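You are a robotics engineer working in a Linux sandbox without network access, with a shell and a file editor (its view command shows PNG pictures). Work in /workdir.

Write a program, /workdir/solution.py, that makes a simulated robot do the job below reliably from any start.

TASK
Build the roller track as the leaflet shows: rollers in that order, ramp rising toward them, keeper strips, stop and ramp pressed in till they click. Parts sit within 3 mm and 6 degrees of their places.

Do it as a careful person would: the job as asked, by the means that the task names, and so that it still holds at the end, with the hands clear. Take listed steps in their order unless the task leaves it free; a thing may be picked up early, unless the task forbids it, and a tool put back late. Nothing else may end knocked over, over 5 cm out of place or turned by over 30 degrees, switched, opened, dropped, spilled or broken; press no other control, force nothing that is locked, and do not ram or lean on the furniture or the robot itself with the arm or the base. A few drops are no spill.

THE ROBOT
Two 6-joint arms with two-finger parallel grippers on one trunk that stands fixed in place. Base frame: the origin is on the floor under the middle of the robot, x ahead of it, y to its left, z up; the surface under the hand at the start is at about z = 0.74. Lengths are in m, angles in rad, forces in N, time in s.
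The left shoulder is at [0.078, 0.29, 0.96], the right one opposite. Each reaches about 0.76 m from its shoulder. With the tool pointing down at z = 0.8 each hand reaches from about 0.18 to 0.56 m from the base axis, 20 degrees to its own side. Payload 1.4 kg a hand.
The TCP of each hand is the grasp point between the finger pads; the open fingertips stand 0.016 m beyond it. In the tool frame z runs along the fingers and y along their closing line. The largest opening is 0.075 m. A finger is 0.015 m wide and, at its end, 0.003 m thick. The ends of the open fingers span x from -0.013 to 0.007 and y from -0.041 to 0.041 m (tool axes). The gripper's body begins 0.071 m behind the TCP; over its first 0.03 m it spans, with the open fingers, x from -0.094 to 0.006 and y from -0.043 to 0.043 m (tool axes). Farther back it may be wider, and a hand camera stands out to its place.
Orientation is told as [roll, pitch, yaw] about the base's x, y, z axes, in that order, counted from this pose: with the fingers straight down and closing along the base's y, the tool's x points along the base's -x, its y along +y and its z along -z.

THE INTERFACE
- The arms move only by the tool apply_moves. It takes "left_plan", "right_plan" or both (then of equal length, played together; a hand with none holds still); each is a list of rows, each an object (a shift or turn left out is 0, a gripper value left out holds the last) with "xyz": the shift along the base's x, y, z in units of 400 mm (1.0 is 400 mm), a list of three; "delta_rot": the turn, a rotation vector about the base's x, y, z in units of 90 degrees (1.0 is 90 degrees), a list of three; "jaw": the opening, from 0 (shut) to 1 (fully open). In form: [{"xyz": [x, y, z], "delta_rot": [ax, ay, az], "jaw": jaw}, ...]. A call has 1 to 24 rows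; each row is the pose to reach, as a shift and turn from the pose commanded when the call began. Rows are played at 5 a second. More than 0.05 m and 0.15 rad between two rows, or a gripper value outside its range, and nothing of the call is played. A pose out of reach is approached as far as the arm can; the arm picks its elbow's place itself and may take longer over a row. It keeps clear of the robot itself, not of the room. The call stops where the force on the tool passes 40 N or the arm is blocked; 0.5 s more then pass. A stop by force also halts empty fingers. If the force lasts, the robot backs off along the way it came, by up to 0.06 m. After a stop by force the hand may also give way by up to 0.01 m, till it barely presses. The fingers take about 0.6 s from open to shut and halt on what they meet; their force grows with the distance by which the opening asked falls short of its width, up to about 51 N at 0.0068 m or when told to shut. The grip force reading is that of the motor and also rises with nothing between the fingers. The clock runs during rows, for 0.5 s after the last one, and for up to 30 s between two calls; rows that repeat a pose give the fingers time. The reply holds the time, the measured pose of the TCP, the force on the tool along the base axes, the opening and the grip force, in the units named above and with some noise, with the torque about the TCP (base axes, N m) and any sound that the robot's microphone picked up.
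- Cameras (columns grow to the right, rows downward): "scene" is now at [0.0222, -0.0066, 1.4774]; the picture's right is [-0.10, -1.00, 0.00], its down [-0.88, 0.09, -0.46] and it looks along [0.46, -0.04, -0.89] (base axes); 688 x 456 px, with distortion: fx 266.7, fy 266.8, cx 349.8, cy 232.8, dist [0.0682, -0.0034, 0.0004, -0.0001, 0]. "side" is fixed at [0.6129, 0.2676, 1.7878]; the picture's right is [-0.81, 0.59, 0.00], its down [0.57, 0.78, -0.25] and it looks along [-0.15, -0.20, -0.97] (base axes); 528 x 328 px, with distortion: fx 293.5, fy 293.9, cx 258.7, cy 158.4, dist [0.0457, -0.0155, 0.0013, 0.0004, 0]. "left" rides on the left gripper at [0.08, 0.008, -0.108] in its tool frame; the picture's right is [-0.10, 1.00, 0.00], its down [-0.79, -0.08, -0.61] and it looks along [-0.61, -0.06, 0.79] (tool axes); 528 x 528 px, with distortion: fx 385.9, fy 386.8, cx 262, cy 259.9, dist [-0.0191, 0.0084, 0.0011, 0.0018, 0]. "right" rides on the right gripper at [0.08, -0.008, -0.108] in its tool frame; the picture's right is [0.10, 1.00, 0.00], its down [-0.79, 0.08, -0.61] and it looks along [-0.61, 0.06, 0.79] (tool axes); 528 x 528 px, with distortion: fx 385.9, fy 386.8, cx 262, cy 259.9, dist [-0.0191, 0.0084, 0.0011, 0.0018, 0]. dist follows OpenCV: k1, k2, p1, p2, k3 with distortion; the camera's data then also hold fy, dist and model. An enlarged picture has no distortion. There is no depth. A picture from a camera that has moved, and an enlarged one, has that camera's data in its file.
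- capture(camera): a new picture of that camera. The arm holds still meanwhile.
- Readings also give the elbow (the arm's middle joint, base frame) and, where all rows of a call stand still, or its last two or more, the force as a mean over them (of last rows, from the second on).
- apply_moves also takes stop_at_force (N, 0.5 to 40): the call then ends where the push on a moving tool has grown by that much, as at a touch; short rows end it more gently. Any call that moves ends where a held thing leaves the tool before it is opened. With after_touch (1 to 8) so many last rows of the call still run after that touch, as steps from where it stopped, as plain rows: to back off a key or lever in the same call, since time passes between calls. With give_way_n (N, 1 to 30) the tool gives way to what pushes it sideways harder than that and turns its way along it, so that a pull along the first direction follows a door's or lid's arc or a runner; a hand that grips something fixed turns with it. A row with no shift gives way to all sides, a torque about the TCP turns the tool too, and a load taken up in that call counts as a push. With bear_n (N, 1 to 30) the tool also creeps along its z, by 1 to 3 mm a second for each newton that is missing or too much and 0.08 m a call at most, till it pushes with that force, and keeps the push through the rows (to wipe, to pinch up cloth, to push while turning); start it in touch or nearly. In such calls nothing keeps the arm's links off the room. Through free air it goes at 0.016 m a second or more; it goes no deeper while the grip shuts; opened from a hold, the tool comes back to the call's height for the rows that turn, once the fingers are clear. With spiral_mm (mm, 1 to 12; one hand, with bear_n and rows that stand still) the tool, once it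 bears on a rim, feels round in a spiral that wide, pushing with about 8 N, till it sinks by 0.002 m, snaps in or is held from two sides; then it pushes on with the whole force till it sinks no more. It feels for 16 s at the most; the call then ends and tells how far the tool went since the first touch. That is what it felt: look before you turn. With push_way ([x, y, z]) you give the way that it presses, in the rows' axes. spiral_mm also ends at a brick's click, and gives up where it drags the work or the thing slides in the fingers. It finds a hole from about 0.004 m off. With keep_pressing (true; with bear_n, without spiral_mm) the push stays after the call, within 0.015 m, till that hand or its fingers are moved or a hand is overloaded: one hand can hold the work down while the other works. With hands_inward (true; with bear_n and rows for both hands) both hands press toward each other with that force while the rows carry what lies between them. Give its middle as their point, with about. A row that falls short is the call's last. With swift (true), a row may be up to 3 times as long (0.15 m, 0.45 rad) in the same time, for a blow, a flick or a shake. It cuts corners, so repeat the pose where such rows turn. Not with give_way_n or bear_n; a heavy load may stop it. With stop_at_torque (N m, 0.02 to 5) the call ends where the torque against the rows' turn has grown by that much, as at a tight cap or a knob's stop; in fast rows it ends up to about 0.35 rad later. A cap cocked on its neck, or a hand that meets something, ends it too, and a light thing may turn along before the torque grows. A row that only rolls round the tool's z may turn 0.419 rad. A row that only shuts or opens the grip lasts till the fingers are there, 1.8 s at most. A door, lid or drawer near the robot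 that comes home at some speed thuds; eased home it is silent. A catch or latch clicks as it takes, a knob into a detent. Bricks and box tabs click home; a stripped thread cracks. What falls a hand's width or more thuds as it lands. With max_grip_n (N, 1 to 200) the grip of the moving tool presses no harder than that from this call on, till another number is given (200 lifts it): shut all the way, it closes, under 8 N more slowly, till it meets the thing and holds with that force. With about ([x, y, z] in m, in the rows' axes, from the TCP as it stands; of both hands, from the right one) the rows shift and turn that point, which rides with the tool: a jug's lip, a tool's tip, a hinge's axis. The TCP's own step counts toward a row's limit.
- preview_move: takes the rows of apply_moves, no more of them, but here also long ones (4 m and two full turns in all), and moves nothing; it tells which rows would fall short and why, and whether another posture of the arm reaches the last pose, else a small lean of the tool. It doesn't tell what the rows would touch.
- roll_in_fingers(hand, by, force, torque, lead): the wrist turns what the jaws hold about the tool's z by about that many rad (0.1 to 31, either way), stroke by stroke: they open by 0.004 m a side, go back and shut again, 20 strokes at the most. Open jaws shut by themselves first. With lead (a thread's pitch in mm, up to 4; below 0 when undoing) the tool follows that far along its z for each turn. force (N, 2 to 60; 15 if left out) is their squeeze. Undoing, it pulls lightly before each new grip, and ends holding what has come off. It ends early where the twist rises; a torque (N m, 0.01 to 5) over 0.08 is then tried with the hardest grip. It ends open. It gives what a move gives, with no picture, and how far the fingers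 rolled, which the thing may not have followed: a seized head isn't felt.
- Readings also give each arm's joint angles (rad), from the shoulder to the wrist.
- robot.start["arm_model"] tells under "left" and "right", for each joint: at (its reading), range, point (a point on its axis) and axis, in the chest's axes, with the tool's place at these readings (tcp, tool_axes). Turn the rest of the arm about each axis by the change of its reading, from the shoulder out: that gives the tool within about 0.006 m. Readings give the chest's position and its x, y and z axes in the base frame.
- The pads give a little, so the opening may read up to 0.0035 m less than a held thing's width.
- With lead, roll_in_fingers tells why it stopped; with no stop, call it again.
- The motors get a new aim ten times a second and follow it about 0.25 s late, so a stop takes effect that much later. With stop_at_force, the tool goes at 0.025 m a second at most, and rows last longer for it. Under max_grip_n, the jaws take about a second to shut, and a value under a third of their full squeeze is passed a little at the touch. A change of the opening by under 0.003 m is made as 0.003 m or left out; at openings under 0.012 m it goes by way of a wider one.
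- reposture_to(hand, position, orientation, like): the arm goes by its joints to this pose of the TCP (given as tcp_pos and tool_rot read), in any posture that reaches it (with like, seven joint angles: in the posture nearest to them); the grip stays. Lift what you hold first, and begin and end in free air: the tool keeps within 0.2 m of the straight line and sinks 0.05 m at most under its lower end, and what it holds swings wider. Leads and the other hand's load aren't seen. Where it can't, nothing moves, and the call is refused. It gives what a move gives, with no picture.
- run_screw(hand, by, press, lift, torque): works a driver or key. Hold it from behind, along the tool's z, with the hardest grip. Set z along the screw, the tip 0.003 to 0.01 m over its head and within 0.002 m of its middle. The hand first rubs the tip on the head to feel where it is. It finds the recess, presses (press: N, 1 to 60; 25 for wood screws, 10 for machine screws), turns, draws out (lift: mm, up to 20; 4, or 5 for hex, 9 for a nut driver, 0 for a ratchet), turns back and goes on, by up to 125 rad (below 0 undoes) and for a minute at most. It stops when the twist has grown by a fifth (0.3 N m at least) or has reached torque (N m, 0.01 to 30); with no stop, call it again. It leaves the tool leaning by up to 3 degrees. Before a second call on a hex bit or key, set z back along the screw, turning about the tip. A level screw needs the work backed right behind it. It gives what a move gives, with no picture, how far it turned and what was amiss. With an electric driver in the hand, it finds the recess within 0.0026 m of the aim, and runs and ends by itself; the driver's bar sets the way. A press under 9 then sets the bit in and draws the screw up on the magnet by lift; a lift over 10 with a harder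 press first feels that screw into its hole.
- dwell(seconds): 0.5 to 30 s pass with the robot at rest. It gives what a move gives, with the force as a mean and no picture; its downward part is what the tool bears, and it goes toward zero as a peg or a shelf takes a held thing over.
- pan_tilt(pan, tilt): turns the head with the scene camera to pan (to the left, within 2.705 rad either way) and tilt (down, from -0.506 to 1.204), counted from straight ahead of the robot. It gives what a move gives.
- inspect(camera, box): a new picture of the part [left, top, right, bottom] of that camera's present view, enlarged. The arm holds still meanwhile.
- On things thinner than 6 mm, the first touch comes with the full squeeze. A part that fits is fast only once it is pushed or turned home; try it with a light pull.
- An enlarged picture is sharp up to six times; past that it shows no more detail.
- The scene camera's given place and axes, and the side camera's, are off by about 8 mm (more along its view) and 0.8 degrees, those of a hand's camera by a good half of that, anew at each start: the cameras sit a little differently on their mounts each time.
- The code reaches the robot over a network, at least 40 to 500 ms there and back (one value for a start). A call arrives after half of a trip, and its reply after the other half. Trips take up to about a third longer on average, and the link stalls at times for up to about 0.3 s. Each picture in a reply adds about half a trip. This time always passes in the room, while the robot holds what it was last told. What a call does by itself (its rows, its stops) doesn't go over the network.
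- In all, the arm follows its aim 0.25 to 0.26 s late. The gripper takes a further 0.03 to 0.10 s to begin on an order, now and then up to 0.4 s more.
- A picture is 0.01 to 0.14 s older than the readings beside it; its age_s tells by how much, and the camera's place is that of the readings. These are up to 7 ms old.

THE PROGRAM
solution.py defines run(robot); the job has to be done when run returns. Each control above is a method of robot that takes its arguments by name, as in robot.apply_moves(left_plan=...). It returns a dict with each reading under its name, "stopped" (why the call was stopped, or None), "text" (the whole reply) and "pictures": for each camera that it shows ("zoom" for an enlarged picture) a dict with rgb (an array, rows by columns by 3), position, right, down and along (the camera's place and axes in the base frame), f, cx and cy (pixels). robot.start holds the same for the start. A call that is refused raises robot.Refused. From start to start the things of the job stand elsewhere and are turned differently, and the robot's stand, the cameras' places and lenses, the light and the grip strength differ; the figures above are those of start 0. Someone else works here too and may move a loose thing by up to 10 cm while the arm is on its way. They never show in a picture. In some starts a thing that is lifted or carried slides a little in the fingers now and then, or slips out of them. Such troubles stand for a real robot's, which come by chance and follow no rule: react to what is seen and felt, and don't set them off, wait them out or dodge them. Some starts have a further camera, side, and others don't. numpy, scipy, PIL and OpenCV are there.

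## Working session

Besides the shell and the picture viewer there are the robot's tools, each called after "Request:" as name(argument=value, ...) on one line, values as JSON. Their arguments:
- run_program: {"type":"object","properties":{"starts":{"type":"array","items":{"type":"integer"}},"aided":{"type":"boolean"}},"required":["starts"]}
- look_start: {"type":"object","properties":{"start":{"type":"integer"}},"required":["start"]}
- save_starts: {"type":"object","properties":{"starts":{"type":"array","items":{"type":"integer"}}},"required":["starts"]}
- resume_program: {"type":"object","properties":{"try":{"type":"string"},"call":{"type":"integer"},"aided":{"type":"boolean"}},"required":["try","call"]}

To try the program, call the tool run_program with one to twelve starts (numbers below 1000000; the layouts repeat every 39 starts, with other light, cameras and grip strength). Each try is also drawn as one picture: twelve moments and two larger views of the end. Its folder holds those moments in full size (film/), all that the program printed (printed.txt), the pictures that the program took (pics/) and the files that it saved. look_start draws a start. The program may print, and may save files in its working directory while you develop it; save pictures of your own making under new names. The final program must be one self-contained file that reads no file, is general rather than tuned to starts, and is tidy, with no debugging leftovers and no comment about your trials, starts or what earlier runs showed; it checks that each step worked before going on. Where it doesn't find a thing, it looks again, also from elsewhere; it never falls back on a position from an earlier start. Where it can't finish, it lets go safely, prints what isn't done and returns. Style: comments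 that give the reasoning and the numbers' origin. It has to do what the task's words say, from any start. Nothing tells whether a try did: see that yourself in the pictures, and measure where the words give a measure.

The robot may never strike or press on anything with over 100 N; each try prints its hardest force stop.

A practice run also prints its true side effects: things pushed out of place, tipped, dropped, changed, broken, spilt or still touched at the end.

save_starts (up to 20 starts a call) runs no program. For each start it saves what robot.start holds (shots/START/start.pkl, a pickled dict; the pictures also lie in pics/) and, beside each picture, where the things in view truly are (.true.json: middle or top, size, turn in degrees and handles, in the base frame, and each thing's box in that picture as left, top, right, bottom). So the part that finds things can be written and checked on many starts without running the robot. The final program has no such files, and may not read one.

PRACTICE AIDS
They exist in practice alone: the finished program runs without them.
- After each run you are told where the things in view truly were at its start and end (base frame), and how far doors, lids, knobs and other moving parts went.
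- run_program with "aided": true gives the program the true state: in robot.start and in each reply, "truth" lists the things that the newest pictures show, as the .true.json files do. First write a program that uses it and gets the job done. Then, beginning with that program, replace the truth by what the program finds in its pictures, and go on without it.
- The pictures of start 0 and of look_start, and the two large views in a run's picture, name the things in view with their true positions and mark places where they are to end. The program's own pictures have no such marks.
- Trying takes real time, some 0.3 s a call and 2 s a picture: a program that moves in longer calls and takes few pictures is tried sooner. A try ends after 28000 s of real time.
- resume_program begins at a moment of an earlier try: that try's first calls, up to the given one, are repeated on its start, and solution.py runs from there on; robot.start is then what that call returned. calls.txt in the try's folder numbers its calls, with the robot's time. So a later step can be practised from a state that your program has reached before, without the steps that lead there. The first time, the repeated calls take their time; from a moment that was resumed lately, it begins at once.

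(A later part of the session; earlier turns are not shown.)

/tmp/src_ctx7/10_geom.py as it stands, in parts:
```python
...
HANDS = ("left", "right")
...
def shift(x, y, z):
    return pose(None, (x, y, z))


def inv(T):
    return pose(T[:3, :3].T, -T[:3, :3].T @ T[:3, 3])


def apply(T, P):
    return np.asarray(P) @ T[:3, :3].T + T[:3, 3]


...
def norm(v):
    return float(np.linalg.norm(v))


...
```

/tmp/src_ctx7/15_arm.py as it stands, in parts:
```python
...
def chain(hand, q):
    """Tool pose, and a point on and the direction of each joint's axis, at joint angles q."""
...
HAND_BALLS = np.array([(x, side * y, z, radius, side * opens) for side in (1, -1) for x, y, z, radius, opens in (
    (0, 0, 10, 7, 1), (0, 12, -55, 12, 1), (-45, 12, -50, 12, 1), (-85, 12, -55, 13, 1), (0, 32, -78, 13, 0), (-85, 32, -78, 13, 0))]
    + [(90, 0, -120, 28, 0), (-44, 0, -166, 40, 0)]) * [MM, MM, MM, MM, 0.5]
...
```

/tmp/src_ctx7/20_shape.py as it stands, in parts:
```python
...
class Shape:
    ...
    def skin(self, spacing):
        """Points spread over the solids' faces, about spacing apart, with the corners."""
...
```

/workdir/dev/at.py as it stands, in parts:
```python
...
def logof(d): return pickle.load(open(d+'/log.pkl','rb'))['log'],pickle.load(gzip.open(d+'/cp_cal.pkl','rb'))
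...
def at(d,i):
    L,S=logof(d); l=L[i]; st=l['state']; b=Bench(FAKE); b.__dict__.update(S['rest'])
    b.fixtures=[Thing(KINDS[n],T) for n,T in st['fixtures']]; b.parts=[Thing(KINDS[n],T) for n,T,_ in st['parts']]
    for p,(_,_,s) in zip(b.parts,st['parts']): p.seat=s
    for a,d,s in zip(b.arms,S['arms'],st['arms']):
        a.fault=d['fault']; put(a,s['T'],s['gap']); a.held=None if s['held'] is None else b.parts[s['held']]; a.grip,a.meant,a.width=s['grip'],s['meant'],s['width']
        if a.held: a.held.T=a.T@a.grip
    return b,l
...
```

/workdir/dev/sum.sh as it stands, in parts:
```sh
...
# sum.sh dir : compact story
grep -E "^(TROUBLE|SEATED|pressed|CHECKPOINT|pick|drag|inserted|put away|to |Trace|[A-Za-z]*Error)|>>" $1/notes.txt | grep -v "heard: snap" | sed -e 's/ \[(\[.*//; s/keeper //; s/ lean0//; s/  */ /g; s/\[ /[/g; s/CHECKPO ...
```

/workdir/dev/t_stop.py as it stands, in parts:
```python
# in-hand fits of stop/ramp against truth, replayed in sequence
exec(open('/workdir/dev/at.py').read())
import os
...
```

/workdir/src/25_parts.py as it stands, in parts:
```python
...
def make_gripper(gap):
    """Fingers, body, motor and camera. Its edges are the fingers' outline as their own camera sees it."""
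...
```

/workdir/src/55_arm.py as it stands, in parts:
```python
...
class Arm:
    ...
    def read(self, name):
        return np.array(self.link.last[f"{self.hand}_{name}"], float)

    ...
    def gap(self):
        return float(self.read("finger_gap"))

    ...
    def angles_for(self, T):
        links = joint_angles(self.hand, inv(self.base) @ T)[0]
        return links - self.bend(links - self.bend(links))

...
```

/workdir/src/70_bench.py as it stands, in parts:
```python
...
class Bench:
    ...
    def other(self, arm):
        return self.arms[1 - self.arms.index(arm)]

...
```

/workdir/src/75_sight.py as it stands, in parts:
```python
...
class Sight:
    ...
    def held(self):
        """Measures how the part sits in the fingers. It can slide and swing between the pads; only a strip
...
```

Request:
run_program(starts=[4,5,6,9,10,11,13,14,15,17,36,7], aided=true)

```text
start 4: the program ran to its end; ended at 1391 s after 761 calls; force stops 0; side effects: none; picture: runs/035_start4/film.png
truly, at the start (base frame, m): track channel middle [0.426, 0.01, 0.756], turned -94.0 degrees; plain roller middle [0.356, 0.385, 0.763], turned 0.0 degrees; brake roller middle [0.422, -0.285, 0.763], turned 0.0 degrees; plain roller middle [0.487, 0.385, 0.763], turned 0.0 degrees; plain roller middle [0.554, 0.385, 0.763], turned 0.0 degrees; brake roller middle [0.553, -0.285, 0.763], turned 0.0 degrees; plain roller middle [0.487, -0.285, 0.763], turned 0.0 degrees; plain roller middle [0.355, -0.285, 0.763], turned 0.0 degrees; entry roller middle [0.421, 0.385, 0.763], turned 0.0 degrees; keeper strip middle [0.301, 0.18, 0.745], turned 104.0 degrees; keeper strip middle [0.666, 0.117, 0.745], turned 105.0 degrees; keeper strip middle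 [0.54, -0.085, 0.763], turned -90.0 degrees; keeper strip middle [0.577, -0.126, 0.763], turned -96.0 degrees; carton stop middle [0.294, -0.056, 0.751], turned -32.0 degrees; entry ramp middle [0.296, 0.022, 0.755], turned -32.0 degrees
truly, at the end (base frame, m): track channel middle [0.426, 0.009, 0.756], turned -94.0 degrees; plain roller middle [0.432, 0.087, 0.765], turned -95.0 degrees; brake roller middle [0.424, -0.016, 0.765], turned 85.0 degrees; plain roller middle [0.428, 0.035, 0.765], turned -94.0 degrees; plain roller middle [0.44, 0.191, 0.765], turned -94.0 degrees; brake roller middle [0.436, 0.139, 0.765], turned 85.0 degrees; plain roller middle [0.42, -0.068, 0.765], turned 86.0 degrees; plain roller middle [0.416, -0.12, 0.765], turned 86.0 degrees; entry roller middle [0.412, -0.172, 0.765], turned -94.0 degrees; keeper strip middle [0.462, 0.111, 0.762], turned 86.0 degrees; keeper strip middle [0.446, -0.096, 0.762], turned 86.0 degrees; keeper strip middle [0.406, 0.115, 0.762], turned -94.0 degrees; keeper strip middle [0.391, -0.092, 0.762], turned 86.0 degrees; carton stop middle [0.444, 0.234, 0.778], turned -94.0 degrees; entry ramp middle [0.409, -0.212, 0.764], turned -94.0 degrees
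The roller track is built.
troubles 1 real 1123 cpu 162

start 5: the program ran to its end; ended at 1619 s after 846 calls; force stops 0; side effects: none; picture: runs/035_start5/film.png
truly, at the start (base frame, m): track channel middle [0.4, -0.044, 0.756], turned -97.0 degrees; plain roller middle [0.306, 0.285, 0.763], turned 0.0 degrees; brake roller middle [0.372, -0.385, 0.763], turned 0.0 degrees; plain roller middle [0.437, 0.285, 0.763], turned 0.0 degrees; plain roller middle [0.504, 0.285, 0.763], turned 0.0 degrees; brake roller middle [0.503, -0.385, 0.763], turned 0.0 degrees; plain roller middle [0.437, -0.385, 0.763], turned 0.0 degrees; plain roller middle [0.305, -0.385, 0.763], turned 0.0 degrees; entry roller middle [0.371, 0.285, 0.763], turned 0.0 degrees; keeper strip middle [0.284, -0.026, 0.745], turned -79.0 degrees; keeper strip middle [0.568, 0.13, 0.748], turned -116.0 degrees; keeper strip middle [0.49, -0.185, 0.763], turned -90.0 degrees; keeper strip middle [0.579, -0.183, 0.747], turned 85.0 degrees; carton stop middle [0.27, -0.251, 0.751], turned -63.0 degrees; entry ramp middle [0.266, 0.182, 0.755], turned 180.0 degrees
truly, at the end (base frame, m): track channel middle [0.4, -0.045, 0.756], turned -97.0 degrees; plain roller middle [0.403, -0.019, 0.765], turned -97.0 degrees; brake roller middle [0.415, 0.084, 0.765], turned 83.0 degrees; plain roller middle [0.409, 0.033, 0.765], turned -97.0 degrees; plain roller middle [0.421, 0.136, 0.765], turned -97.0 degrees; brake roller middle [0.397, -0.07, 0.765], turned 83.0 degrees; plain roller middle [0.391, -0.122, 0.765], turned 83.0 degrees; plain roller middle [0.385, -0.174, 0.765], turned 84.0 degrees; entry roller middle [0.379, -0.225, 0.765], turned -97.0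 degrees; keeper strip middle [0.385, 0.062, 0.762], turned -97.0 degrees; keeper strip middle [0.361, -0.144, 0.762], turned 83.0 degrees; keeper strip middle [0.416, -0.151, 0.762], turned 83.0 degrees; keeper strip middle [0.44, 0.055, 0.762], turned 83.0 degrees; carton stop middle [0.426, 0.179, 0.778], turned -97.0 degrees; entry ramp middle [0.375, -0.265, 0.764], turned -97.0 degrees
The roller track is built.
troubles 2 real 1242 cpu 192

start 6: the program ran to its end; ended at 2231 s after 1059 calls; force stops 0; side effects: none; picture: runs/035_start6/film.png
truly, at the start (base frame, m): track channel middle [0.445, 0.05, 0.756], turned -90.0 degrees; plain roller middle [0.356, 0.385, 0.763], turned 0.0 degrees; brake roller middle [0.422, -0.285, 0.763], turned 0.0 degrees; plain roller middle [0.487, 0.385, 0.763], turned 0.0 degrees; plain roller middle [0.554, 0.385, 0.763], turned 0.0 degrees; brake roller middle [0.553, -0.285, 0.763], turned 0.0 degrees; plain roller middle [0.487, -0.285, 0.763], turned 0.0 degrees; plain roller middle [0.355, -0.285, 0.763], turned 0.0 degrees; entry roller middle [0.421, 0.385, 0.763], turned 0.0 degrees; keeper strip middle [0.541, 0.186, 0.763], turned -90.0 degrees; keeper strip middle [0.589, 0.185, 0.763], turned -90.0 degrees; keeper strip middle [0.614, 0.02, 0.745], turned 152.0 degrees; keeper strip middle [0.628, -0.242, 0.747], turned 95.0 degrees; carton stop middle [0.334, 0.043, 0.751], turned -49.0 degrees; entry ramp middle [0.673, 0.207, 0.755], turned 151.0 degrees
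truly, at the end (base frame, m): track channel middle [0.445, 0.05, 0.756], turned -90.0 degrees; plain roller middle [0.445, 0.128, 0.765], turned -90.0 degrees; brake roller middle [0.445, 0.024, 0.765], turned 90.0 degrees; plain roller middle [0.445, 0.076, 0.765], turned -89.0 degrees; plain roller middle [0.445, 0.233, 0.765], turned -90.0 degrees; brake roller middle [0.445, 0.181, 0.765], turned 90.0 degrees; plain roller middle [0.445, -0.028, 0.765], turned 91.0 degrees; plain roller middle [0.445, -0.08, 0.765], turned 90.0 degrees; entry roller middle [0.446, -0.131, 0.765], turned -90.0 degrees; keeper strip middle [0.417, -0.053, 0.762], turned 90.0 degrees; keeper strip middle [0.473, 0.154, 0.762], turned -90.0 degrees; keeper strip middle [0.473, -0.053, 0.762], turned 90.0 degrees; keeper strip middle [0.417, 0.154, 0.762], turned -90.0 degrees; carton stop middle [0.444, 0.275, 0.778], turned -90.0 degrees; entry ramp middle [0.446, -0.172, 0.764], turned -90.0 degrees
The roller track is built.
troubles 5 real 1436 cpu 192

start 9: the program ran to its end; ended at 1161 s after 597 calls; force stops 0; side effects: none; picture: runs/035_start9/film.png
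truly, at the start (base frame, m): track channel middle [0.502, -0.183, 0.756], turned 92.0 degrees; plain roller middle [0.406, 0.185, 0.763], turned 0.0 degrees; brake roller middle [0.472, -0.485, 0.763], turned 0.0 degrees; plain roller middle [0.537, 0.185, 0.763], turned 0.0 degrees; plain roller middle [0.604, 0.185, 0.763], turned 0.0 degrees; brake roller middle [0.603, -0.485, 0.763], turned 0.0 degrees; plain roller middle [0.537, -0.485, 0.763], turned 0.0 degrees; plain roller middle [0.405, -0.485, 0.763], turned 0.0 degrees; entry roller middle [0.471, 0.185, 0.763], turned 0.0 degrees; keeper strip middle [0.375, -0.093, 0.745], turned -125.0 degrees; keeper strip middle [0.524, 0.122, 0.745], turned -4.0 degrees; keeper strip middle [0.591, -0.285, 0.763], turned -90.0 degrees; keeper strip middle [0.714, -0.377, 0.745], turned -81.0 degrees; carton stop middle [0.307, -0.472, 0.751], turned -54.0 degrees; entry ramp middle [0.442, 0.277, 0.755], turned 114.0 degrees
truly, at the end (base frame, m): track channel middle [0.502, -0.183, 0.756], turned 92.0 degrees; plain roller middle [0.507, -0.365, 0.765], turned 91.0 degrees; brake roller middle [0.505, -0.312, 0.765], turned 92.0 degrees; plain roller middle [0.498, -0.053, 0.765], turned -88.0 degrees; plain roller middle [0.499, -0.105, 0.765], turned 91.0 degrees; brake roller middle [0.501, -0.157, 0.765], turned 91.0 degrees; plain roller middle [0.504, -0.261, 0.765], turned 92.0 degrees; plain roller middle [0.502, -0.209, 0.765], turned 91.0 degrees; entry roller middle [0.496, 0.0, 0.765], turned -88.0 degrees; keeper strip middle [0.471, -0.08, 0.762], turned 92.0 degrees; keeper strip middle [0.524, 0.122, 0.745], turned -4.0 degrees; keeper strip middle [0.609, -0.285, 0.756], turned -90.0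 degrees; keeper strip middle [0.42, -0.596, 0.759], turned 0.0 degrees; carton stop middle [0.307, -0.472, 0.751], turned -54.0 degrees; entry ramp middle [0.442, 0.277, 0.755], turned 114.0 degrees
Gave up: a pose is out of reach
Not done: keeper strip, keeper strip, keeper strip, stop, ramp
troubles 31 real 937 cpu 147

start 10: the program ran to its end; ended at 1350 s after 718 calls; force stops 0; side effects: none; picture: runs/035_start10/film.png
truly, at the start (base frame, m): track channel middle [0.472, 0.02, 0.756], turned -87.0 degrees; plain roller middle [0.356, 0.335, 0.763], turned 0.0 degrees; brake roller middle [0.422, -0.335, 0.763], turned 0.0 degrees; plain roller middle [0.487, 0.335, 0.763], turned 0.0 degrees; plain roller middle [0.554, 0.335, 0.763], turned 0.0 degrees; brake roller middle [0.553, -0.335, 0.763], turned 0.0 degrees; plain roller middle [0.487, -0.335, 0.763], turned 0.0 degrees; plain roller middle [0.355, -0.335, 0.763], turned 0.0 degrees; entry roller middle [0.421, 0.335, 0.763], turned 0.0 degrees; keeper strip middle [0.541, 0.135, 0.763], turned -90.0 degrees; keeper strip middle [0.632, 0.135, 0.747], turned -101.0 degrees; keeper strip middle [0.54, -0.135, 0.763], turned -90.0 degrees; keeper strip middle [0.646, -0.178, 0.745], turned 89.0 degrees; carton stop middle [0.294, -0.179, 0.751], turned 140.0 degrees; entry ramp middle [0.36, -0.091, 0.755], turned 99.0 degrees
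truly, at the end (base frame, m): track channel middle [0.471, 0.02, 0.756], turned -87.0 degrees; plain roller middle [0.466, 0.098, 0.765], turned -87.0 degrees; brake roller middle [0.472, -0.006, 0.765], turned 93.0 degrees; plain roller middle [0.469, 0.046, 0.765], turned -87.0 degrees; plain roller middle [0.461, 0.202, 0.765], turned -87.0 degrees; brake roller middle [0.463, 0.15, 0.765], turned 92.0 degrees; plain roller middle [0.478, -0.11, 0.765], turned 93.0 degrees; plain roller middle [0.476, -0.057, 0.765], turned 93.0 degrees; entry roller middle [0.48, -0.162, 0.765], turned -87.0 degrees; keeper strip middle [0.493, 0.125, 0.762], turned 93.0 degrees; keeper strip middle [0.504, -0.082, 0.762], turned -87.0 degrees; keeper strip middle [0.449, -0.085, 0.762], turned -87.0 degrees; keeper strip middle [0.437, 0.122, 0.762], turned 93.0 degrees; carton stop middle [0.459, 0.245, 0.778], turned -87.0 degrees; entry ramp middle [0.483, -0.202, 0.764], turned -87.0 degrees
The roller track is built.
troubles 0 real 1013 cpu 140

start 11: the program ran to its end; ended at 1469 s after 739 calls; force stops 0; side effects: none; picture: runs/035_start11/film.png
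truly, at the start (base frame, m): track channel middle [0.397, -0.083, 0.756], turned -94.0 degrees; plain roller middle [0.306, 0.285, 0.763], turned 0.0 degrees; brake roller middle [0.372, -0.385, 0.763], turned 0.0 degrees; plain roller middle [0.437, 0.285, 0.763], turned 0.0 degrees; plain roller middle [0.504, 0.285, 0.763], turned 0.0 degrees; brake roller middle [0.503, -0.385, 0.763], turned 0.0 degrees; plain roller middle [0.437, -0.385, 0.763], turned 0.0 degrees; plain roller middle [0.305, -0.385, 0.763], turned 0.0 degrees; entry roller middle [0.371, 0.285, 0.763], turned 0.0 degrees; keeper strip middle [0.491, 0.085, 0.763], turned -90.0 degrees; keeper strip middle [0.621, 0.191, 0.745], turned 111.0 degrees; keeper strip middle [0.453, -0.147, 0.747], turned -95.0 degrees; keeper strip middle [0.556, -0.36, 0.747], turned 94.0 degrees; carton stop middle [0.265, -0.212, 0.751], turned -62.0 degrees; entry ramp middle [0.261, 0.022, 0.755], turned -74.0 degrees
truly, at the end (base frame, m): track channel middle [0.397, -0.083, 0.756], turned -94.0 degrees; plain roller middle [0.306, 0.285, 0.763], turned 0.0 degrees; brake roller middle [0.372, -0.385, 0.763], turned 0.0 degrees; plain roller middle [0.437, 0.285, 0.763], turned 0.0 degrees; plain roller middle [0.504, 0.285, 0.763], turned 0.0 degrees; brake roller middle [0.406, 0.047, 0.765], turned 86.0 degrees; plain roller middle [0.437, -0.385, 0.763], turned 0.0 degrees; plain roller middle [0.305, -0.385, 0.763], turned 0.0 degrees; entry roller middle [0.397, -0.099, 0.777], turned -85.0 degrees; keeper strip middle [0.491, 0.085, 0.763], turned -90.0 degrees; keeper strip middle [0.621, 0.191, 0.745], turned 111.0 degrees; keeper strip middle [0.453, -0.147, 0.747], turned -95.0 degrees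; keeper strip middle [0.556, -0.36, 0.747], turned 94.0 degrees; carton stop middle [0.265, -0.212, 0.751], turned -62.0 degrees; entry ramp middle [0.261, 0.022, 0.755], turned -74.0 degrees
Gave up: the blue roller is not where it was
Not done: blue roller, red roller, white roller, white roller, white roller, white roller, white roller, keeper strip, keeper strip, keeper strip, keeper strip, stop, ramp
troubles 31 real 1353 cpu 317

start 13: the program ran to its end; ended at 1484 s after 792 calls; force stops 0; side effects: none; picture: runs/035_start13/film.png
truly, at the start (base frame, m): track channel middle [0.375, -0.097, 0.756], turned 88.0 degrees; plain roller middle [0.306, 0.235, 0.763], turned 0.0 degrees; brake roller middle [0.372, -0.435, 0.763], turned 0.0 degrees; plain roller middle [0.437, 0.235, 0.763], turned 0.0 degrees; plain roller middle [0.504, 0.235, 0.763], turned 0.0 degrees; brake roller middle [0.503, -0.435, 0.763], turned 0.0 degrees; plain roller middle [0.437, -0.435, 0.763], turned 0.0 degrees; plain roller middle [0.305, -0.435, 0.763], turned 0.0 degrees; entry roller middle [0.371, 0.235, 0.763], turned 0.0 degrees; keeper strip middle [0.636, 0.085, 0.745], turned -85.0 degrees; keeper strip middle [0.539, 0.035, 0.763], turned -90.0 degrees; keeper strip middle [0.49, -0.235, 0.763], turned -90.0 degrees; keeper strip middle [0.523, -0.26, 0.763], turned -90.0 degrees; carton stop middle [0.614, -0.115, 0.751], turned 172.0 degrees; entry ramp middle [0.258, 0.141, 0.755], turned -129.0 degrees
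truly, at the end (base frame, m): track channel middle [0.375, -0.097, 0.756], turned 88.0 degrees; plain roller middle [0.373, -0.123, 0.765], turned -92.0 degrees; brake roller middle [0.375, -0.071, 0.765], turned 88.0 degrees; plain roller middle [0.379, 0.033, 0.765], turned -93.0 degrees; plain roller middle [0.378, -0.019, 0.765], turned -92.0 degrees; brake roller middle [0.369, -0.227, 0.765], turned 88.0 degrees; plain roller middle [0.367, -0.279, 0.765], turned 88.0 degrees; plain roller middle [0.372, -0.175, 0.765], turned 88.0 degrees; entry roller middle [0.381, 0.085, 0.765], turned -92.0 degrees; keeper strip middle [0.407, 0.006, 0.762], turned 88.0 degrees; keeper strip middle [0.351, 0.008, 0.762], turned -92.0 degrees; keeper strip middle [0.398, -0.202, 0.762], turned -92.0 degrees; keeper strip middle [0.342, -0.2, 0.762], turned 88.0 degrees; carton stop middle [0.366, -0.322, 0.778], turned -92.0 degrees; entry ramp middle [0.383, 0.125, 0.764], turned 88.0 degrees
The roller track is built.
troubles 3 real 1172 cpu 176

start 14: the program ran to its end; ended at 1515 s after 809 calls; force stops 0; side effects: none; picture: runs/035_start14/film.png
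truly, at the start (base frame, m): track channel middle [0.463, -0.031, 0.756], turned -94.0 degrees; plain roller middle [0.356, 0.335, 0.763], turned 0.0 degrees; brake roller middle [0.422, -0.335, 0.763], turned 0.0 degrees; plain roller middle [0.487, 0.335, 0.763], turned 0.0 degrees; plain roller middle [0.554, 0.335, 0.763], turned 0.0 degrees; brake roller middle [0.553, -0.335, 0.763], turned 0.0 degrees; plain roller middle [0.487, -0.335, 0.763], turned 0.0 degrees; plain roller middle [0.355, -0.335, 0.763], turned 0.0 degrees; entry roller middle [0.421, 0.335, 0.763], turned 0.0 degrees; keeper strip middle [0.643, 0.075, 0.745], turned 89.0 degrees; keeper strip middle [0.589, 0.135, 0.763], turned -90.0 degrees; keeper strip middle [0.54, -0.135, 0.763], turned -90.0 degrees; keeper strip middle [0.588, -0.135, 0.763], turned -90.0 degrees; carton stop middle [0.307, -0.006, 0.751], turned 37.0 degrees; entry ramp middle [0.634, 0.359, 0.755], turned 178.0 degrees
truly, at the end (base frame, m): track channel middle [0.464, -0.031, 0.756], turned -94.0 degrees; plain roller middle [0.477, 0.15, 0.765], turned -94.0 degrees; brake roller middle [0.462, -0.057, 0.765], turned 86.0 degrees; plain roller middle [0.47, 0.047, 0.765], turned -95.0 degrees; plain roller middle [0.466, -0.005, 0.765], turned -94.0 degrees; brake roller middle [0.474, 0.099, 0.765], turned 85.0 degrees; plain roller middle [0.458, -0.109, 0.765], turned 86.0 degrees; plain roller middle [0.454, -0.161, 0.765], turned 86.0 degrees; entry roller middle [0.45, -0.212, 0.765], turned -94.0 degrees; keeper strip middle [0.444, 0.074, 0.762], turned 86.0 degrees; keeper strip middle [0.5, 0.07, 0.762], turned -94.0 degrees; keeper strip middle [0.428, -0.133, 0.762], turned -94.0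 degrees; keeper strip middle [0.484, -0.137, 0.762], turned 86.0 degrees; carton stop middle [0.481, 0.193, 0.778], turned 86.0 degrees; entry ramp middle [0.448, -0.253, 0.764], turned -94.0 degrees
The roller track is built.
troubles 2 real 1143 cpu 147

start 15: the program ran to its end; ended at 1616 s after 910 calls; force stops 0; side effects: none; picture: runs/035_start15/film.png
truly, at the start (base frame, m): track channel middle [0.392, -0.148, 0.756], turned -91.0 degrees; plain roller middle [0.306, 0.235, 0.763], turned 0.0 degrees; brake roller middle [0.372, -0.435, 0.763], turned 0.0 degrees; plain roller middle [0.437, 0.235, 0.763], turned 0.0 degrees; plain roller middle [0.504, 0.235, 0.763], turned 0.0 degrees; brake roller middle [0.503, -0.435, 0.763], turned 0.0 degrees; plain roller middle [0.437, -0.435, 0.763], turned 0.0 degrees; plain roller middle [0.305, -0.435, 0.763], turned 0.0 degrees; entry roller middle [0.371, 0.235, 0.763], turned 0.0 degrees; keeper strip middle [0.583, 0.267, 0.745], turned 81.0 degrees; keeper strip middle [0.556, 0.007, 0.749], turned 165.0 degrees; keeper strip middle [0.49, -0.235, 0.763], turned -90.0 degrees; keeper strip middle [0.583, -0.239, 0.747], turned 76.0 degrees; carton stop middle [0.284, -0.122, 0.751], turned -138.0 degrees; entry ramp middle [0.379, 0.324, 0.755], turned 53.0 degrees; track layout card middle [0.778, -0.363, 0.873], turned -95.0 degrees
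truly, at the end (base frame, m): track channel middle [0.391, -0.148, 0.756], turned -91.0 degrees; plain roller middle [0.391, -0.122, 0.765], turned -90.0 degrees; brake roller middle [0.39, -0.174, 0.765], turned 89.0 degrees; plain roller middle [0.395, 0.033, 0.765], turned -91.0 degrees; plain roller middle [0.393, -0.071, 0.765], turned -91.0 degrees; brake roller middle [0.393, -0.018, 0.765], turned 89.0 degrees; plain roller middle [0.39, -0.226, 0.765], turned -91.0 degrees; plain roller middle [0.388, -0.278, 0.765], turned -91.0 degrees; entry roller middle [0.387, -0.331, 0.765], turned -91.0 degrees; keeper strip middle [0.361, -0.251, 0.762], turned 89.0 degrees; keeper strip middle [0.421, -0.045, 0.762], turned 89.0 degrees; keeper strip middle [0.417, -0.253, 0.762], turned -91.0 degrees; keeper strip middle [0.365, -0.044, 0.762], turned -91.0 degrees; carton stop middle [0.396, 0.077, 0.778], turned 89.0 degrees; entry ramp middle [0.387, -0.37, 0.764], turned -91.0 degrees
The roller track is built.
troubles 3 real 1238 cpu 177

start 17: the program ran to its end; ended at 1421 s after 759 calls; force stops 0; side effects: none; picture: runs/035_start17/film.png
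truly, at the start (base frame, m): track channel middle [0.382, -0.144, 0.756], turned -91.0 degrees; plain roller middle [0.306, 0.185, 0.763], turned 0.0 degrees; brake roller middle [0.372, -0.485, 0.763], turned 0.0 degrees; plain roller middle [0.437, 0.185, 0.763], turned 0.0 degrees; plain roller middle [0.504, 0.185, 0.763], turned 0.0 degrees; brake roller middle [0.503, -0.485, 0.763], turned 0.0 degrees; plain roller middle [0.437, -0.485, 0.763], turned 0.0 degrees; plain roller middle [0.305, -0.485, 0.763], turned 0.0 degrees; entry roller middle [0.371, 0.185, 0.763], turned 0.0 degrees; keeper strip middle [0.6, -0.002, 0.745], turned 92.0 degrees; keeper strip middle [0.496, -0.015, 0.763], turned -111.0 degrees; keeper strip middle [0.49, -0.285, 0.763], turned -90.0 degrees; keeper strip middle [0.538, -0.285, 0.763], turned -90.0 degrees; carton stop middle [0.622, -0.163, 0.751], turned -53.0 degrees; entry ramp middle [0.278, -0.194, 0.755], turned 167.0 degrees
truly, at the end (base frame, m): track channel middle [0.382, -0.144, 0.756], turned -91.0 degrees; plain roller middle [0.379, -0.275, 0.765], turned -91.0 degrees; brake roller middle [0.385, -0.014, 0.765], turned 89.0 degrees; plain roller middle [0.383, -0.066, 0.765], turned -90.0 degrees; plain roller middle [0.386, 0.038, 0.765], turned -91.0 degrees; brake roller middle [0.381, -0.17, 0.765], turned 89.0 degrees; plain roller middle [0.383, -0.118, 0.765], turned 88.0 degrees; plain roller middle [0.38, -0.222, 0.765], turned -91.0 degrees; entry roller middle [0.378, -0.326, 0.765], turned -91.0 degrees; keeper strip middle [0.356, -0.04, 0.762], turned 89.0 degrees; keeper strip middle [0.412, -0.041, 0.762], turned -91.0 degrees; keeper strip middle [0.352, -0.247, 0.762], turned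 89.0 degrees; keeper strip middle [0.408, -0.249, 0.762], turned -91.0 degrees; carton stop middle [0.387, 0.081, 0.778], turned 89.0 degrees; entry ramp middle [0.377, -0.366, 0.764], turned -91.0 degrees
The roller track is built.
troubles 1 real 1104 cpu 155

start 36: the program ran to its end; ended at 1303 s after 706 calls; force stops 0; side effects: none; picture: runs/035_start36/film.png
truly, at the start (base frame, m): track channel middle [0.494, -0.15, 0.756], turned -90.0 degrees; plain roller middle [0.406, 0.185, 0.763], turned 0.0 degrees; brake roller middle [0.472, -0.485, 0.763], turned 0.0 degrees; plain roller middle [0.537, 0.185, 0.763], turned 0.0 degrees; plain roller middle [0.604, 0.185, 0.763], turned 0.0 degrees; brake roller middle [0.603, -0.485, 0.763], turned 0.0 degrees; plain roller middle [0.537, -0.485, 0.763], turned 0.0 degrees; plain roller middle [0.405, -0.485, 0.763], turned 0.0 degrees; entry roller middle [0.471, 0.185, 0.763], turned 0.0 degrees; keeper strip middle [0.488, 0.126, 0.745], turned 180.0 degrees; keeper strip middle [0.649, -0.002, 0.749], turned -173.0 degrees; keeper strip middle [0.735, -0.189, 0.745], turned -86.0 degrees; keeper strip middle [0.366, -0.28, 0.745], turned 72.0 degrees; carton stop middle [0.374, -0.575, 0.751], turned 59.0 degrees; entry ramp middle [0.421, 0.308, 0.755], turned 36.0 degrees
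truly, at the end (base frame, m): track channel middle [0.494, -0.15, 0.756], turned -90.0 degrees; plain roller middle [0.493, 0.032, 0.765], turned -89.0 degrees; brake roller middle [0.493, -0.176, 0.765], turned -90.0 degrees; plain roller middle [0.493, -0.124, 0.765], turned -90.0 degrees; plain roller middle [0.493, -0.073, 0.765], turned -90.0 degrees; brake roller middle [0.493, -0.02, 0.765], turned 90.0 degrees; plain roller middle [0.494, -0.228, 0.765], turned -90.0 degrees; plain roller middle [0.494, -0.28, 0.765], turned -90.0 degrees; entry roller middle [0.494, -0.332, 0.765], turned -90.0 degrees; keeper strip middle [0.522, -0.254, 0.762], turned -90.0 degrees; keeper strip middle [0.466, -0.047, 0.762], turned 90.0 degrees; keeper strip middle [0.418, -0.423, 0.759], turned -180.0 degrees; keeper strip middle [0.441, -0.034, 0.745], turned 90.0 degrees; carton stop middle [0.374, -0.575, 0.751], turned 59.0 degrees; entry ramp middle [0.421, 0.308, 0.755], turned 36.0 degrees
Gave up: a pose is out of reach
Not done: keeper strip, keeper strip, stop, ramp
troubles 31 real 1039 cpu 142

start 7: the program ran to its end; ended at 2962 s after 1387 calls; force stops 0; side effects: none; picture: runs/035_start7/film.png
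truly, at the start (base frame, m): track channel middle [0.5, 0.077, 0.756], turned -91.0 degrees; plain roller middle [0.406, 0.385, 0.763], turned 0.0 degrees; brake roller middle [0.472, -0.285, 0.763], turned 0.0 degrees; plain roller middle [0.537, 0.385, 0.763], turned 0.0 degrees; plain roller middle [0.604, 0.385, 0.763], turned 0.0 degrees; brake roller middle [0.603, -0.285, 0.763], turned 0.0 degrees; plain roller middle [0.537, -0.285, 0.763], turned 0.0 degrees; plain roller middle [0.405, -0.285, 0.763], turned 0.0 degrees; entry roller middle [0.471, 0.385, 0.763], turned 0.0 degrees; keeper strip middle [0.71, 0.081, 0.745], turned -103.0 degrees; keeper strip middle [0.639, 0.185, 0.763], turned -90.0 degrees; keeper strip middle [0.695, -0.297, 0.745], turned 77.0 degrees; keeper strip middle [0.639, -0.085, 0.763], turned -90.0 degrees; carton stop middle [0.504, -0.376, 0.751], turned 29.0 degrees; entry ramp middle [0.386, 0.257, 0.755], turned 57.0 degrees
truly, at the end (base frame, m): track channel middle [0.5, 0.065, 0.756], turned -91.0 degrees; plain roller middle [0.5, 0.091, 0.765], turned -91.0 degrees; brake roller middle [0.499, 0.038, 0.765], turned 89.0 degrees; plain roller middle [0.501, 0.143, 0.765], turned -91.0 degrees; plain roller middle [0.502, 0.247, 0.765], turned -90.0 degrees; brake roller middle [0.501, 0.195, 0.765], turned 89.0 degrees; plain roller middle [0.498, -0.065, 0.765], turned 89.0 degrees; plain roller middle [0.499, -0.014, 0.765], turned 89.0 degrees; entry roller middle [0.498, -0.118, 0.765], turned -91.0 degrees; keeper strip middle [0.527, -0.039, 0.762], turned -91.0 degrees; keeper strip middle [0.529, 0.168, 0.762], turned -91.0 degrees; keeper strip middle [0.473, 0.169, 0.762], turned -91.0 degrees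; keeper strip middle [0.471, -0.039, 0.762], turned -91.0 degrees; carton stop middle [0.503, 0.29, 0.778], turned -91.0 degrees; entry ramp middle [0.497, -0.157, 0.764], turned -91.0 degrees
The roller track is built.
troubles 7 real 1735 cpu 287
```

```bash
cd /workdir; for s in 4 5 6 7 10 13 14 15 17 9 36 11; do echo "== $s"; grep -E "^TROUBLE|>>" runs/035_start$s/notes.txt | grep -v "heard: snap" | sed -e 's/>> [0-9]* //' | cut -c1-170 | uniq -c | head -9; done
```

```text
== 4
      1 TROUBLE the ramp is not where it was
== 5
      1    apply_moves stopped in row 5 (right hand): the held thing left the tool; the commanded pose is now the measured one
      1 TROUBLE stopped in row 5 (right hand): the held thing left the tool; the commanded pose is now the measured one
      1 TROUBLE the keeper strip is not in its seat
== 6
      1    apply_moves stopped in row 6 (right hand): the held thing left the tool; the commanded pose is now the measured one
      1 TROUBLE stopped in row 6 (right hand): the held thing left the tool; the commanded pose is now the measured one
      1 TROUBLE the keeper strip doesn't click
      1    apply_moves left hand out of reach, approached as far as the arm can: row 9 (row 9: joint 4 at its end (1 is at the shoulder); short by 0.01 m and 0.017 rad)
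      1 TROUBLE a pose is out of reach
      1    apply_moves stopped in row 3 (left hand): the arm was blocked (hand on something outside); the commanded pose is now the measured one
      1 TROUBLE the keeper strip doesn't click
      1 TROUBLE the ramp doesn't go in
== 7
      1 TROUBLE no way to take the red roller
      1 TROUBLE the red roller slipped
      1 TROUBLE the fingers missed the keeper strip
      1 TROUBLE the ramp is not in its seat
      2    apply_moves stopped in row 3 (right hand): the arm was blocked (hand on something outside); the commanded pose is now the measured one
      1 TROUBLE the ramp doesn't click
      1    apply_moves heard: pop
      1    apply_moves left hand out of reach, approached as far as the arm can: row 1 (row 1: joint 4 at its end (1 is at the shoulder); short by 0.025 m and 0.035 rad)
      1 TROUBLE a pose is out of reach
== 10
== 13
      1    apply_moves right hand out of reach, approached as far as the arm can: row 9 (row 9: the arm would meet the other arm; short by 0.007 m and 0.0 rad)
      1 TROUBLE a pose is out of reach
      1    apply_moves heard: thud | stopped in row 15 (left hand): the held thing left the tool; the commanded pose is now the measured one
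      1 TROUBLE stopped in row 15 (left hand): the held thing left the tool; the commanded pose is now the measured one
      1 TROUBLE the ramp is not where it was
== 14
      1 TROUBLE the fingers missed the keeper strip
      1 TROUBLE the ramp doesn't go in
== 15
      1    apply_moves stopped in row 6 (right hand): the held thing left the tool; the commanded pose is now the measured one
      1 TROUBLE stopped in row 6 (right hand): the held thing left the tool; the commanded pose is now the measured one
      2 TROUBLE the keeper strip doesn't go in
== 17
      1 TROUBLE the fingers met something beside the keeper strip
== 9
      1 TROUBLE the fingers missed the red roller
      1 TROUBLE no way on for the white roller
      1    apply_moves stopped in row 2 (right hand): the held thing left the tool; the commanded pose is now the measured one
      1 TROUBLE stopped in row 2 (right hand): the held thing left the tool; the commanded pose is now the measured one
      1 TROUBLE the fingers met something beside the keeper strip
      1    apply_moves left hand out of reach, approached as far as the arm can: row 2 (row 2: the arm would meet the other arm; short by 0.015 m and 0.0 rad)
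      1 TROUBLE a pose is out of reach
      1    apply_moves left hand out of reach, approached as far as the arm can: row 1 (row 1: the arm would meet the other arm; short by 0.01 m and 0.0 rad)
      1 TROUBLE a pose is out of reach
== 36
      1 TROUBLE the keeper strip is not in its seat
      1    apply_moves left hand out of reach, approached as far as the arm can: row 1 (row 1: the arm would meet the other arm; short by 0.016 m and 0.0 rad)
      1 TROUBLE a pose is out of reach
      1    apply_moves left hand out of reach, approached as far as the arm can: row 1 (row 1: the arm would meet the other arm; short by 0.011 m and 0.0 rad)
      1 TROUBLE a pose is out of reach
      1    apply_moves left hand out of reach, approached as far as the arm can: row 1 (row 1: the arm would meet the other arm; short by 0.01 m and 0.0 rad)
      1 TROUBLE a pose is out of reach
      1    apply_moves left hand out of reach, approached as far as the arm can: row 1 (row 1: the arm would meet the other arm; short by 0.009 m and 0.0 rad)
      1 TROUBLE a pose is out of reach
== 11
      1    apply_moves stopped in row 6 (right hand): the held thing left the tool; the commanded pose is now the measured one
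      1 TROUBLE stopped in row 6 (right hand): the held thing left the tool; the commanded pose is now the measured one
     30 TROUBLE the blue roller is not where it was
```

```bash
cd /workdir; cat dev/ctx.sh; for s in 9 36 13; do echo == $s; W=200 dev/ctx.sh runs/035_start$s "meet the other arm" 9 3 1; done; grep -E "meet the other|TROUBLE" runs/035_start36/notes.txt | tail -4 | cut -c1-200; tail -5 runs/035_start36/notes.txt | cut -c1-200
```

```text
#!/bin/bash
# ctx.sh dir pattern before [after] [nth]
n=$(grep -nE "$2" $1/notes.txt | sed -n "${5:-1}p" | cut -d: -f1); sed -n "$((n-$3)),$((n+${4:-0}))p" $1/notes.txt | sed -e 's/  */ /g; s/\[ /[/g' | cut -c1-${W:-190}
== 9
 #83 held call 550
 settle right 0 [0.4 -0.7 1. ] 0.13
 held 0.83 gap 12.2 [0.8 0. -0.3 0. -1.5 -0.1]
 #84 held call 555
 offered 0.76 [-0.4 1.4 -0.1 -2. -0.8 0.3]
 #85 offered call 556
 settle right 0 [-0.7 -0.4 -0.7] 0.33
 in [-1.5 -1.9 0.8]
 gap 11.8 of 13.2 force 58
 >> 561 apply_moves left hand out of reach, approached as far as the arm can: row 2 (row 2: the arm would meet the other arm; short by 0.015 m and 0.0 rad)
TROUBLE a pose is out of reach
 >> 562 apply_moves left hand out of reach, approached as far as the arm can: row 1 (row 1: the arm would meet the other arm; short by 0.01 m and 0.0 rad)
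TROUBLE a pose is out of reach
== 36
 #106 held call 656
 settle right 0 [-0.3 0.5 1.1] 0.13
 held 0.87 gap 11.9 [0.6 0.1 0.1 0.1 -2.3 -0.1]
 #107 held call 661
 offered 0.75 [-1.3 2.1 -0.1 -0.7 1. 0. ]
 #108 offered call 662
 settle right 1 [0.8 0.6 -0.1] 0.37
 in [-0.1 -1.2 0. ]
 gap 11.9 of 13.2 force 57
 >> 668 apply_moves left hand out of reach, approached as far as the arm can: row 1 (row 1: the arm would meet the other arm; short by 0.016 m and 0.0 rad)
TROUBLE a pose is out of reach
 >> 669 apply_moves left hand out of reach, approached as far as the arm can: row 1 (row 1: the arm would meet the other arm; short by 0.011 m and 0.0 rad)
TROUBLE a pose is out of reach
== 13
 down [-0.8 -0.2 -0.1] [1.1 0.3 0.6] open 33
 gap 12.4 of 13.2 force 58
 held 0.77 gap 12.4 [-0.4 0.6 -2.7 -4.5 -0.6 0.6]
 #69 held call 449
next air cost 14.4 [0.32 0. 0.841]
to right w13 tip[-52 0 30] dir[0.5 -0. -0.87] lean0
 settle left 0 [0.1 -0.4 2.9] 0.44
 held 0.70 gap 12.2 [0.6 -0.7 -0.3 4.3 5. -0.7]
 #70 held call 453
 >> 457 apply_moves right hand out of reach, approached as far as the arm can: row 9 (row 9: the arm would meet the other arm; short by 0.007 m and 0.0 rad)
TROUBLE a pose is out of reach
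 regained [0.1 0.6 0.3 -0. 0.1 -0. ]
 channel again [0.7 0.7 0.53 0.54] [-0.4 1.1 0. -0. 0. 0.1]
TROUBLE a pose is out of reach
   >> 697 apply_moves left hand out of reach, approached as far as the arm can: row 1 (row 1: the arm would meet the other arm; short by 0.01 m and 0.0 rad)
TROUBLE a pose is out of reach
   >> 698 apply_moves left hand out of reach, approached as far as the arm can: row 1 (row 1: the arm would meet the other arm; short by 0.01 m and 0.0 rad)
TROUBLE a pose is out of reach
   >> 697 apply_moves left hand out of reach, approached as far as the arm can: row 1 (row 1: the arm would meet the other arm; short by 0.01 m and 0.0 rad)
TROUBLE a pose is out of reach
   >> 698 apply_moves left hand out of reach, approached as far as the arm can: row 1 (row 1: the arm would meet the other arm; short by 0.01 m and 0.0 rad)
put away keeper strip [ 0.36  -0.42   0.808] 0.1
```

View /workdir/runs/035_start36/film.png

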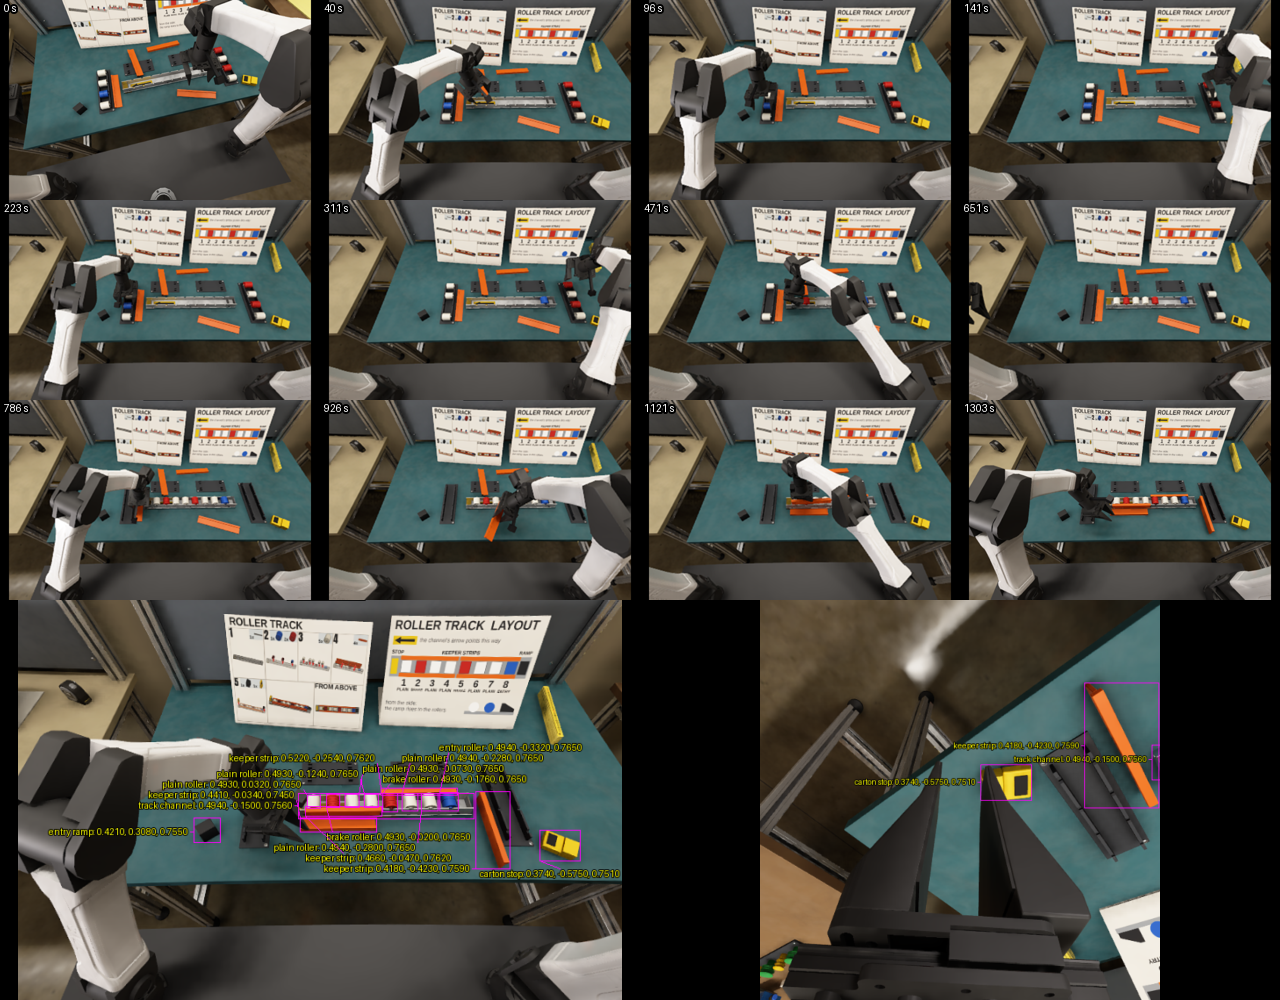

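```bash
cd /workdir; sed -n '667,672p' runs/035_start36/calls.txt | cut -c1-300; cat > dev/t_meet.py <<'E'
exec(open('/workdir/dev/at.py').read())
import re
def balls(T,gap): return apply(T,HAND_BALLS[:,:3]+gap*np.outer(HAND_BALLS[:,4],[0,1,0]))
for d in sys.argv[1:]:
    N=open(d+'/notes.txt').read().split('\n'); L=logof(d)[0]
    for i,l in enumerate(L):
        if l['tag']!='offered': continue
        b,_=at(d,i); t=b.arms[HANDS.index(l['hand'])]; g=b.other(t)
        k=next(j for j,n in enumerate(N) if n.startswith('   #%d '%i)); after=' '.join(N[k:k+6]); bad='other arm' in after
        T=t.T@shift(0,0,.04); Tr=chain(t.hand,t.angles_for(T))[0]; out=[]
        for A,B in ((T,g.T),(Tr,g.reading)):
            D=np.linalg.norm(balls(A,t.gap-.024)[:,None]-balls(B,g.gap+.016),axis=2)-HAND_BALLS[:,3][:,None]-HAND_BALLS[:,3]
            P=apply(inv(B)@A,make_gripper(t.gap-.024).skin(.004)); out.append('%3.0f %s hull %3.0f'%(D.min()*1e3,np.unravel_index(D.argmin(),D.shape),make_gripper(g.gap+.016).gap(P).min()*1e3))
        print(d[5:],i,g.held.kind.name[:4],'BAD' if bad else 'ok ','true',out[0].replace('np.int64',''),'read',out[1].replace('np.int64',''),'rel',np.round((inv(g.reading)@Tr)[:3,3]*1e3),np.round((inv(g.reading)@Tr)[:3,2],1))
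E
python3 dev/t_meet.py runs/035_* runs/030_start{2,8,12,16,18,22,24} | sed 's/  */ /g' | sort -k12,12n | awk '{print}' | head -24
```

```text
667 1258.0 s apply_moves
668 1258.8 s apply_moves
669 1259.7 s apply_moves
670 1260.6 s apply_moves
671 1261.5 s apply_moves
672 1262.4 s apply_moves
030_start22 108 ramp ok true 19 ((6), (6)) hull 8 read 8 ((0), (0)) hull 3 rel [14. 8. -7.] [-1. 0.1 0.3]
035_start5 112 stop ok true 18 ((6), (6)) hull 11 read 8 ((0), (6)) hull 15 rel [ 16. -11. -1.] [-1. -0. -0.1]
035_start9 85 keep BAD true 20 ((13), (12)) hull 15 read 8 ((11), (12)) hull 9 rel [92. 7. 43.] [-0.7 -0.1 0.7]
035_start7 96 keep ok true 16 ((0), (0)) hull 13 read 9 ((0), (0)) hull 8 rel [18. 15. 23.] [ 0. -1. 0.]
030_start16 132 ramp ok true 17 ((0), (0)) hull 11 read 10 ((0), (0)) hull 8 rel [ 4. 6. 18.] [-1. -0. -0.]
035_start13 106 ramp ok true 17 ((0), (6)) hull 11 read 10 ((6), (0)) hull 9 rel [ -2. 9. -14.] [-1. -0.2 0.2]
035_start15 128 ramp ok true 18 ((6), (6)) hull 9 read 12 ((0), (0)) hull 4 rel [14. 4. -9.] [-1. -0. 0.2]
030_start12 146 ramp ok true 17 ((6), (0)) hull 12 read 14 ((6), (6)) hull 9 rel [11. -0. 6.] [-0.9 -0.3 0.2]
030_start24 150 ramp ok true 21 ((6), (0)) hull 9 read 14 ((6), (0)) hull 5 rel [-7. 4. 18.] [ 0.9 -0. -0.4]
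030_start8 72 keep ok true 12 ((0), (0)) hull 11 read 14 ((0), (0)) hull 8 rel [21. 17. 18.] [ 0. -1. -0.1]
035_start17 103 ramp ok true 18 ((6), (6)) hull 13 read 14 ((0), (0)) hull 9 rel [20. 3. -4.] [-0.9 0.2 0.3]
030_start22 99 stop ok true 19 ((0), (0)) hull 12 read 15 ((0), (6)) hull 4 rel [-6. -1. 3.] [ 0.9 -0.2 -0.3]
035_start14 98 ramp ok true 19 ((6), (6)) hull 13 read 15 ((6), (0)) hull 11 rel [-5. 5. 16.] [ 0.8 -0.3 -0.5]
035_start7 122 ramp ok true 19 ((6), (6)) hull 9 read 15 ((0), (0)) hull 8 rel [23. 6. -1.] [-1. -0. 0.3]
035_start36 108 keep BAD true 21 ((13), (12)) hull 16 read 16 ((11), (12)) hull 16 rel [98. 7. 53.] [-0.7 -0.1 0.7]
035_start5 124 ramp ok true 19 ((6), (6)) hull 12 read 16 ((0), (6)) hull 7 rel [ 5. -4. 8.] [-1. 0. -0.]
035_start4 109 ramp ok true 18 ((6), (6)) hull 11 read 17 ((0), (0)) hull 12 rel [18. -0. 3.] [-1. 0. 0.]
035_start6 123 ramp ok true 22 ((6), (0)) hull 15 read 17 ((0), (6)) hull 13 rel [-15. -1. 23.] [ 0.8 -0.3 -0.5]
035_start10 103 ramp ok true 22 ((6), (0)) hull 9 read 18 ((0), (6)) hull 6 rel [-19. -0. 12.] [ 0.9 -0. -0.3]
035_start4 98 stop ok true 19 ((6), (6)) hull 11 read 18 ((6), (6)) hull 9 rel [ 4. -2. 12.] [-1. 0.1 0. ]
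030_start8 104 ramp ok true 20 ((6), (0)) hull 14 read 19 ((0), (0)) hull 11 rel [20. 1. 12.] [-1. -0. -0.2]
035_start5 76 keep ok true 38 ((3), (0)) hull 24 read 23 ((3), (0)) hull 16 rel [-83. 12. 46.] [ 0. -1. 0.]
030_start22 70 keep ok true 39 ((1), (9)) hull 25 read 26 ((1), (9)) hull 16 rel [-70. -16. 3.] [0.1 1. 0. ]
035_start4 80 keep ok true 34 ((9), (6)) hull 18 read 26 ((9), (6)) hull 14 rel [-70. -15. 42.] [0. 1. 0.]
```

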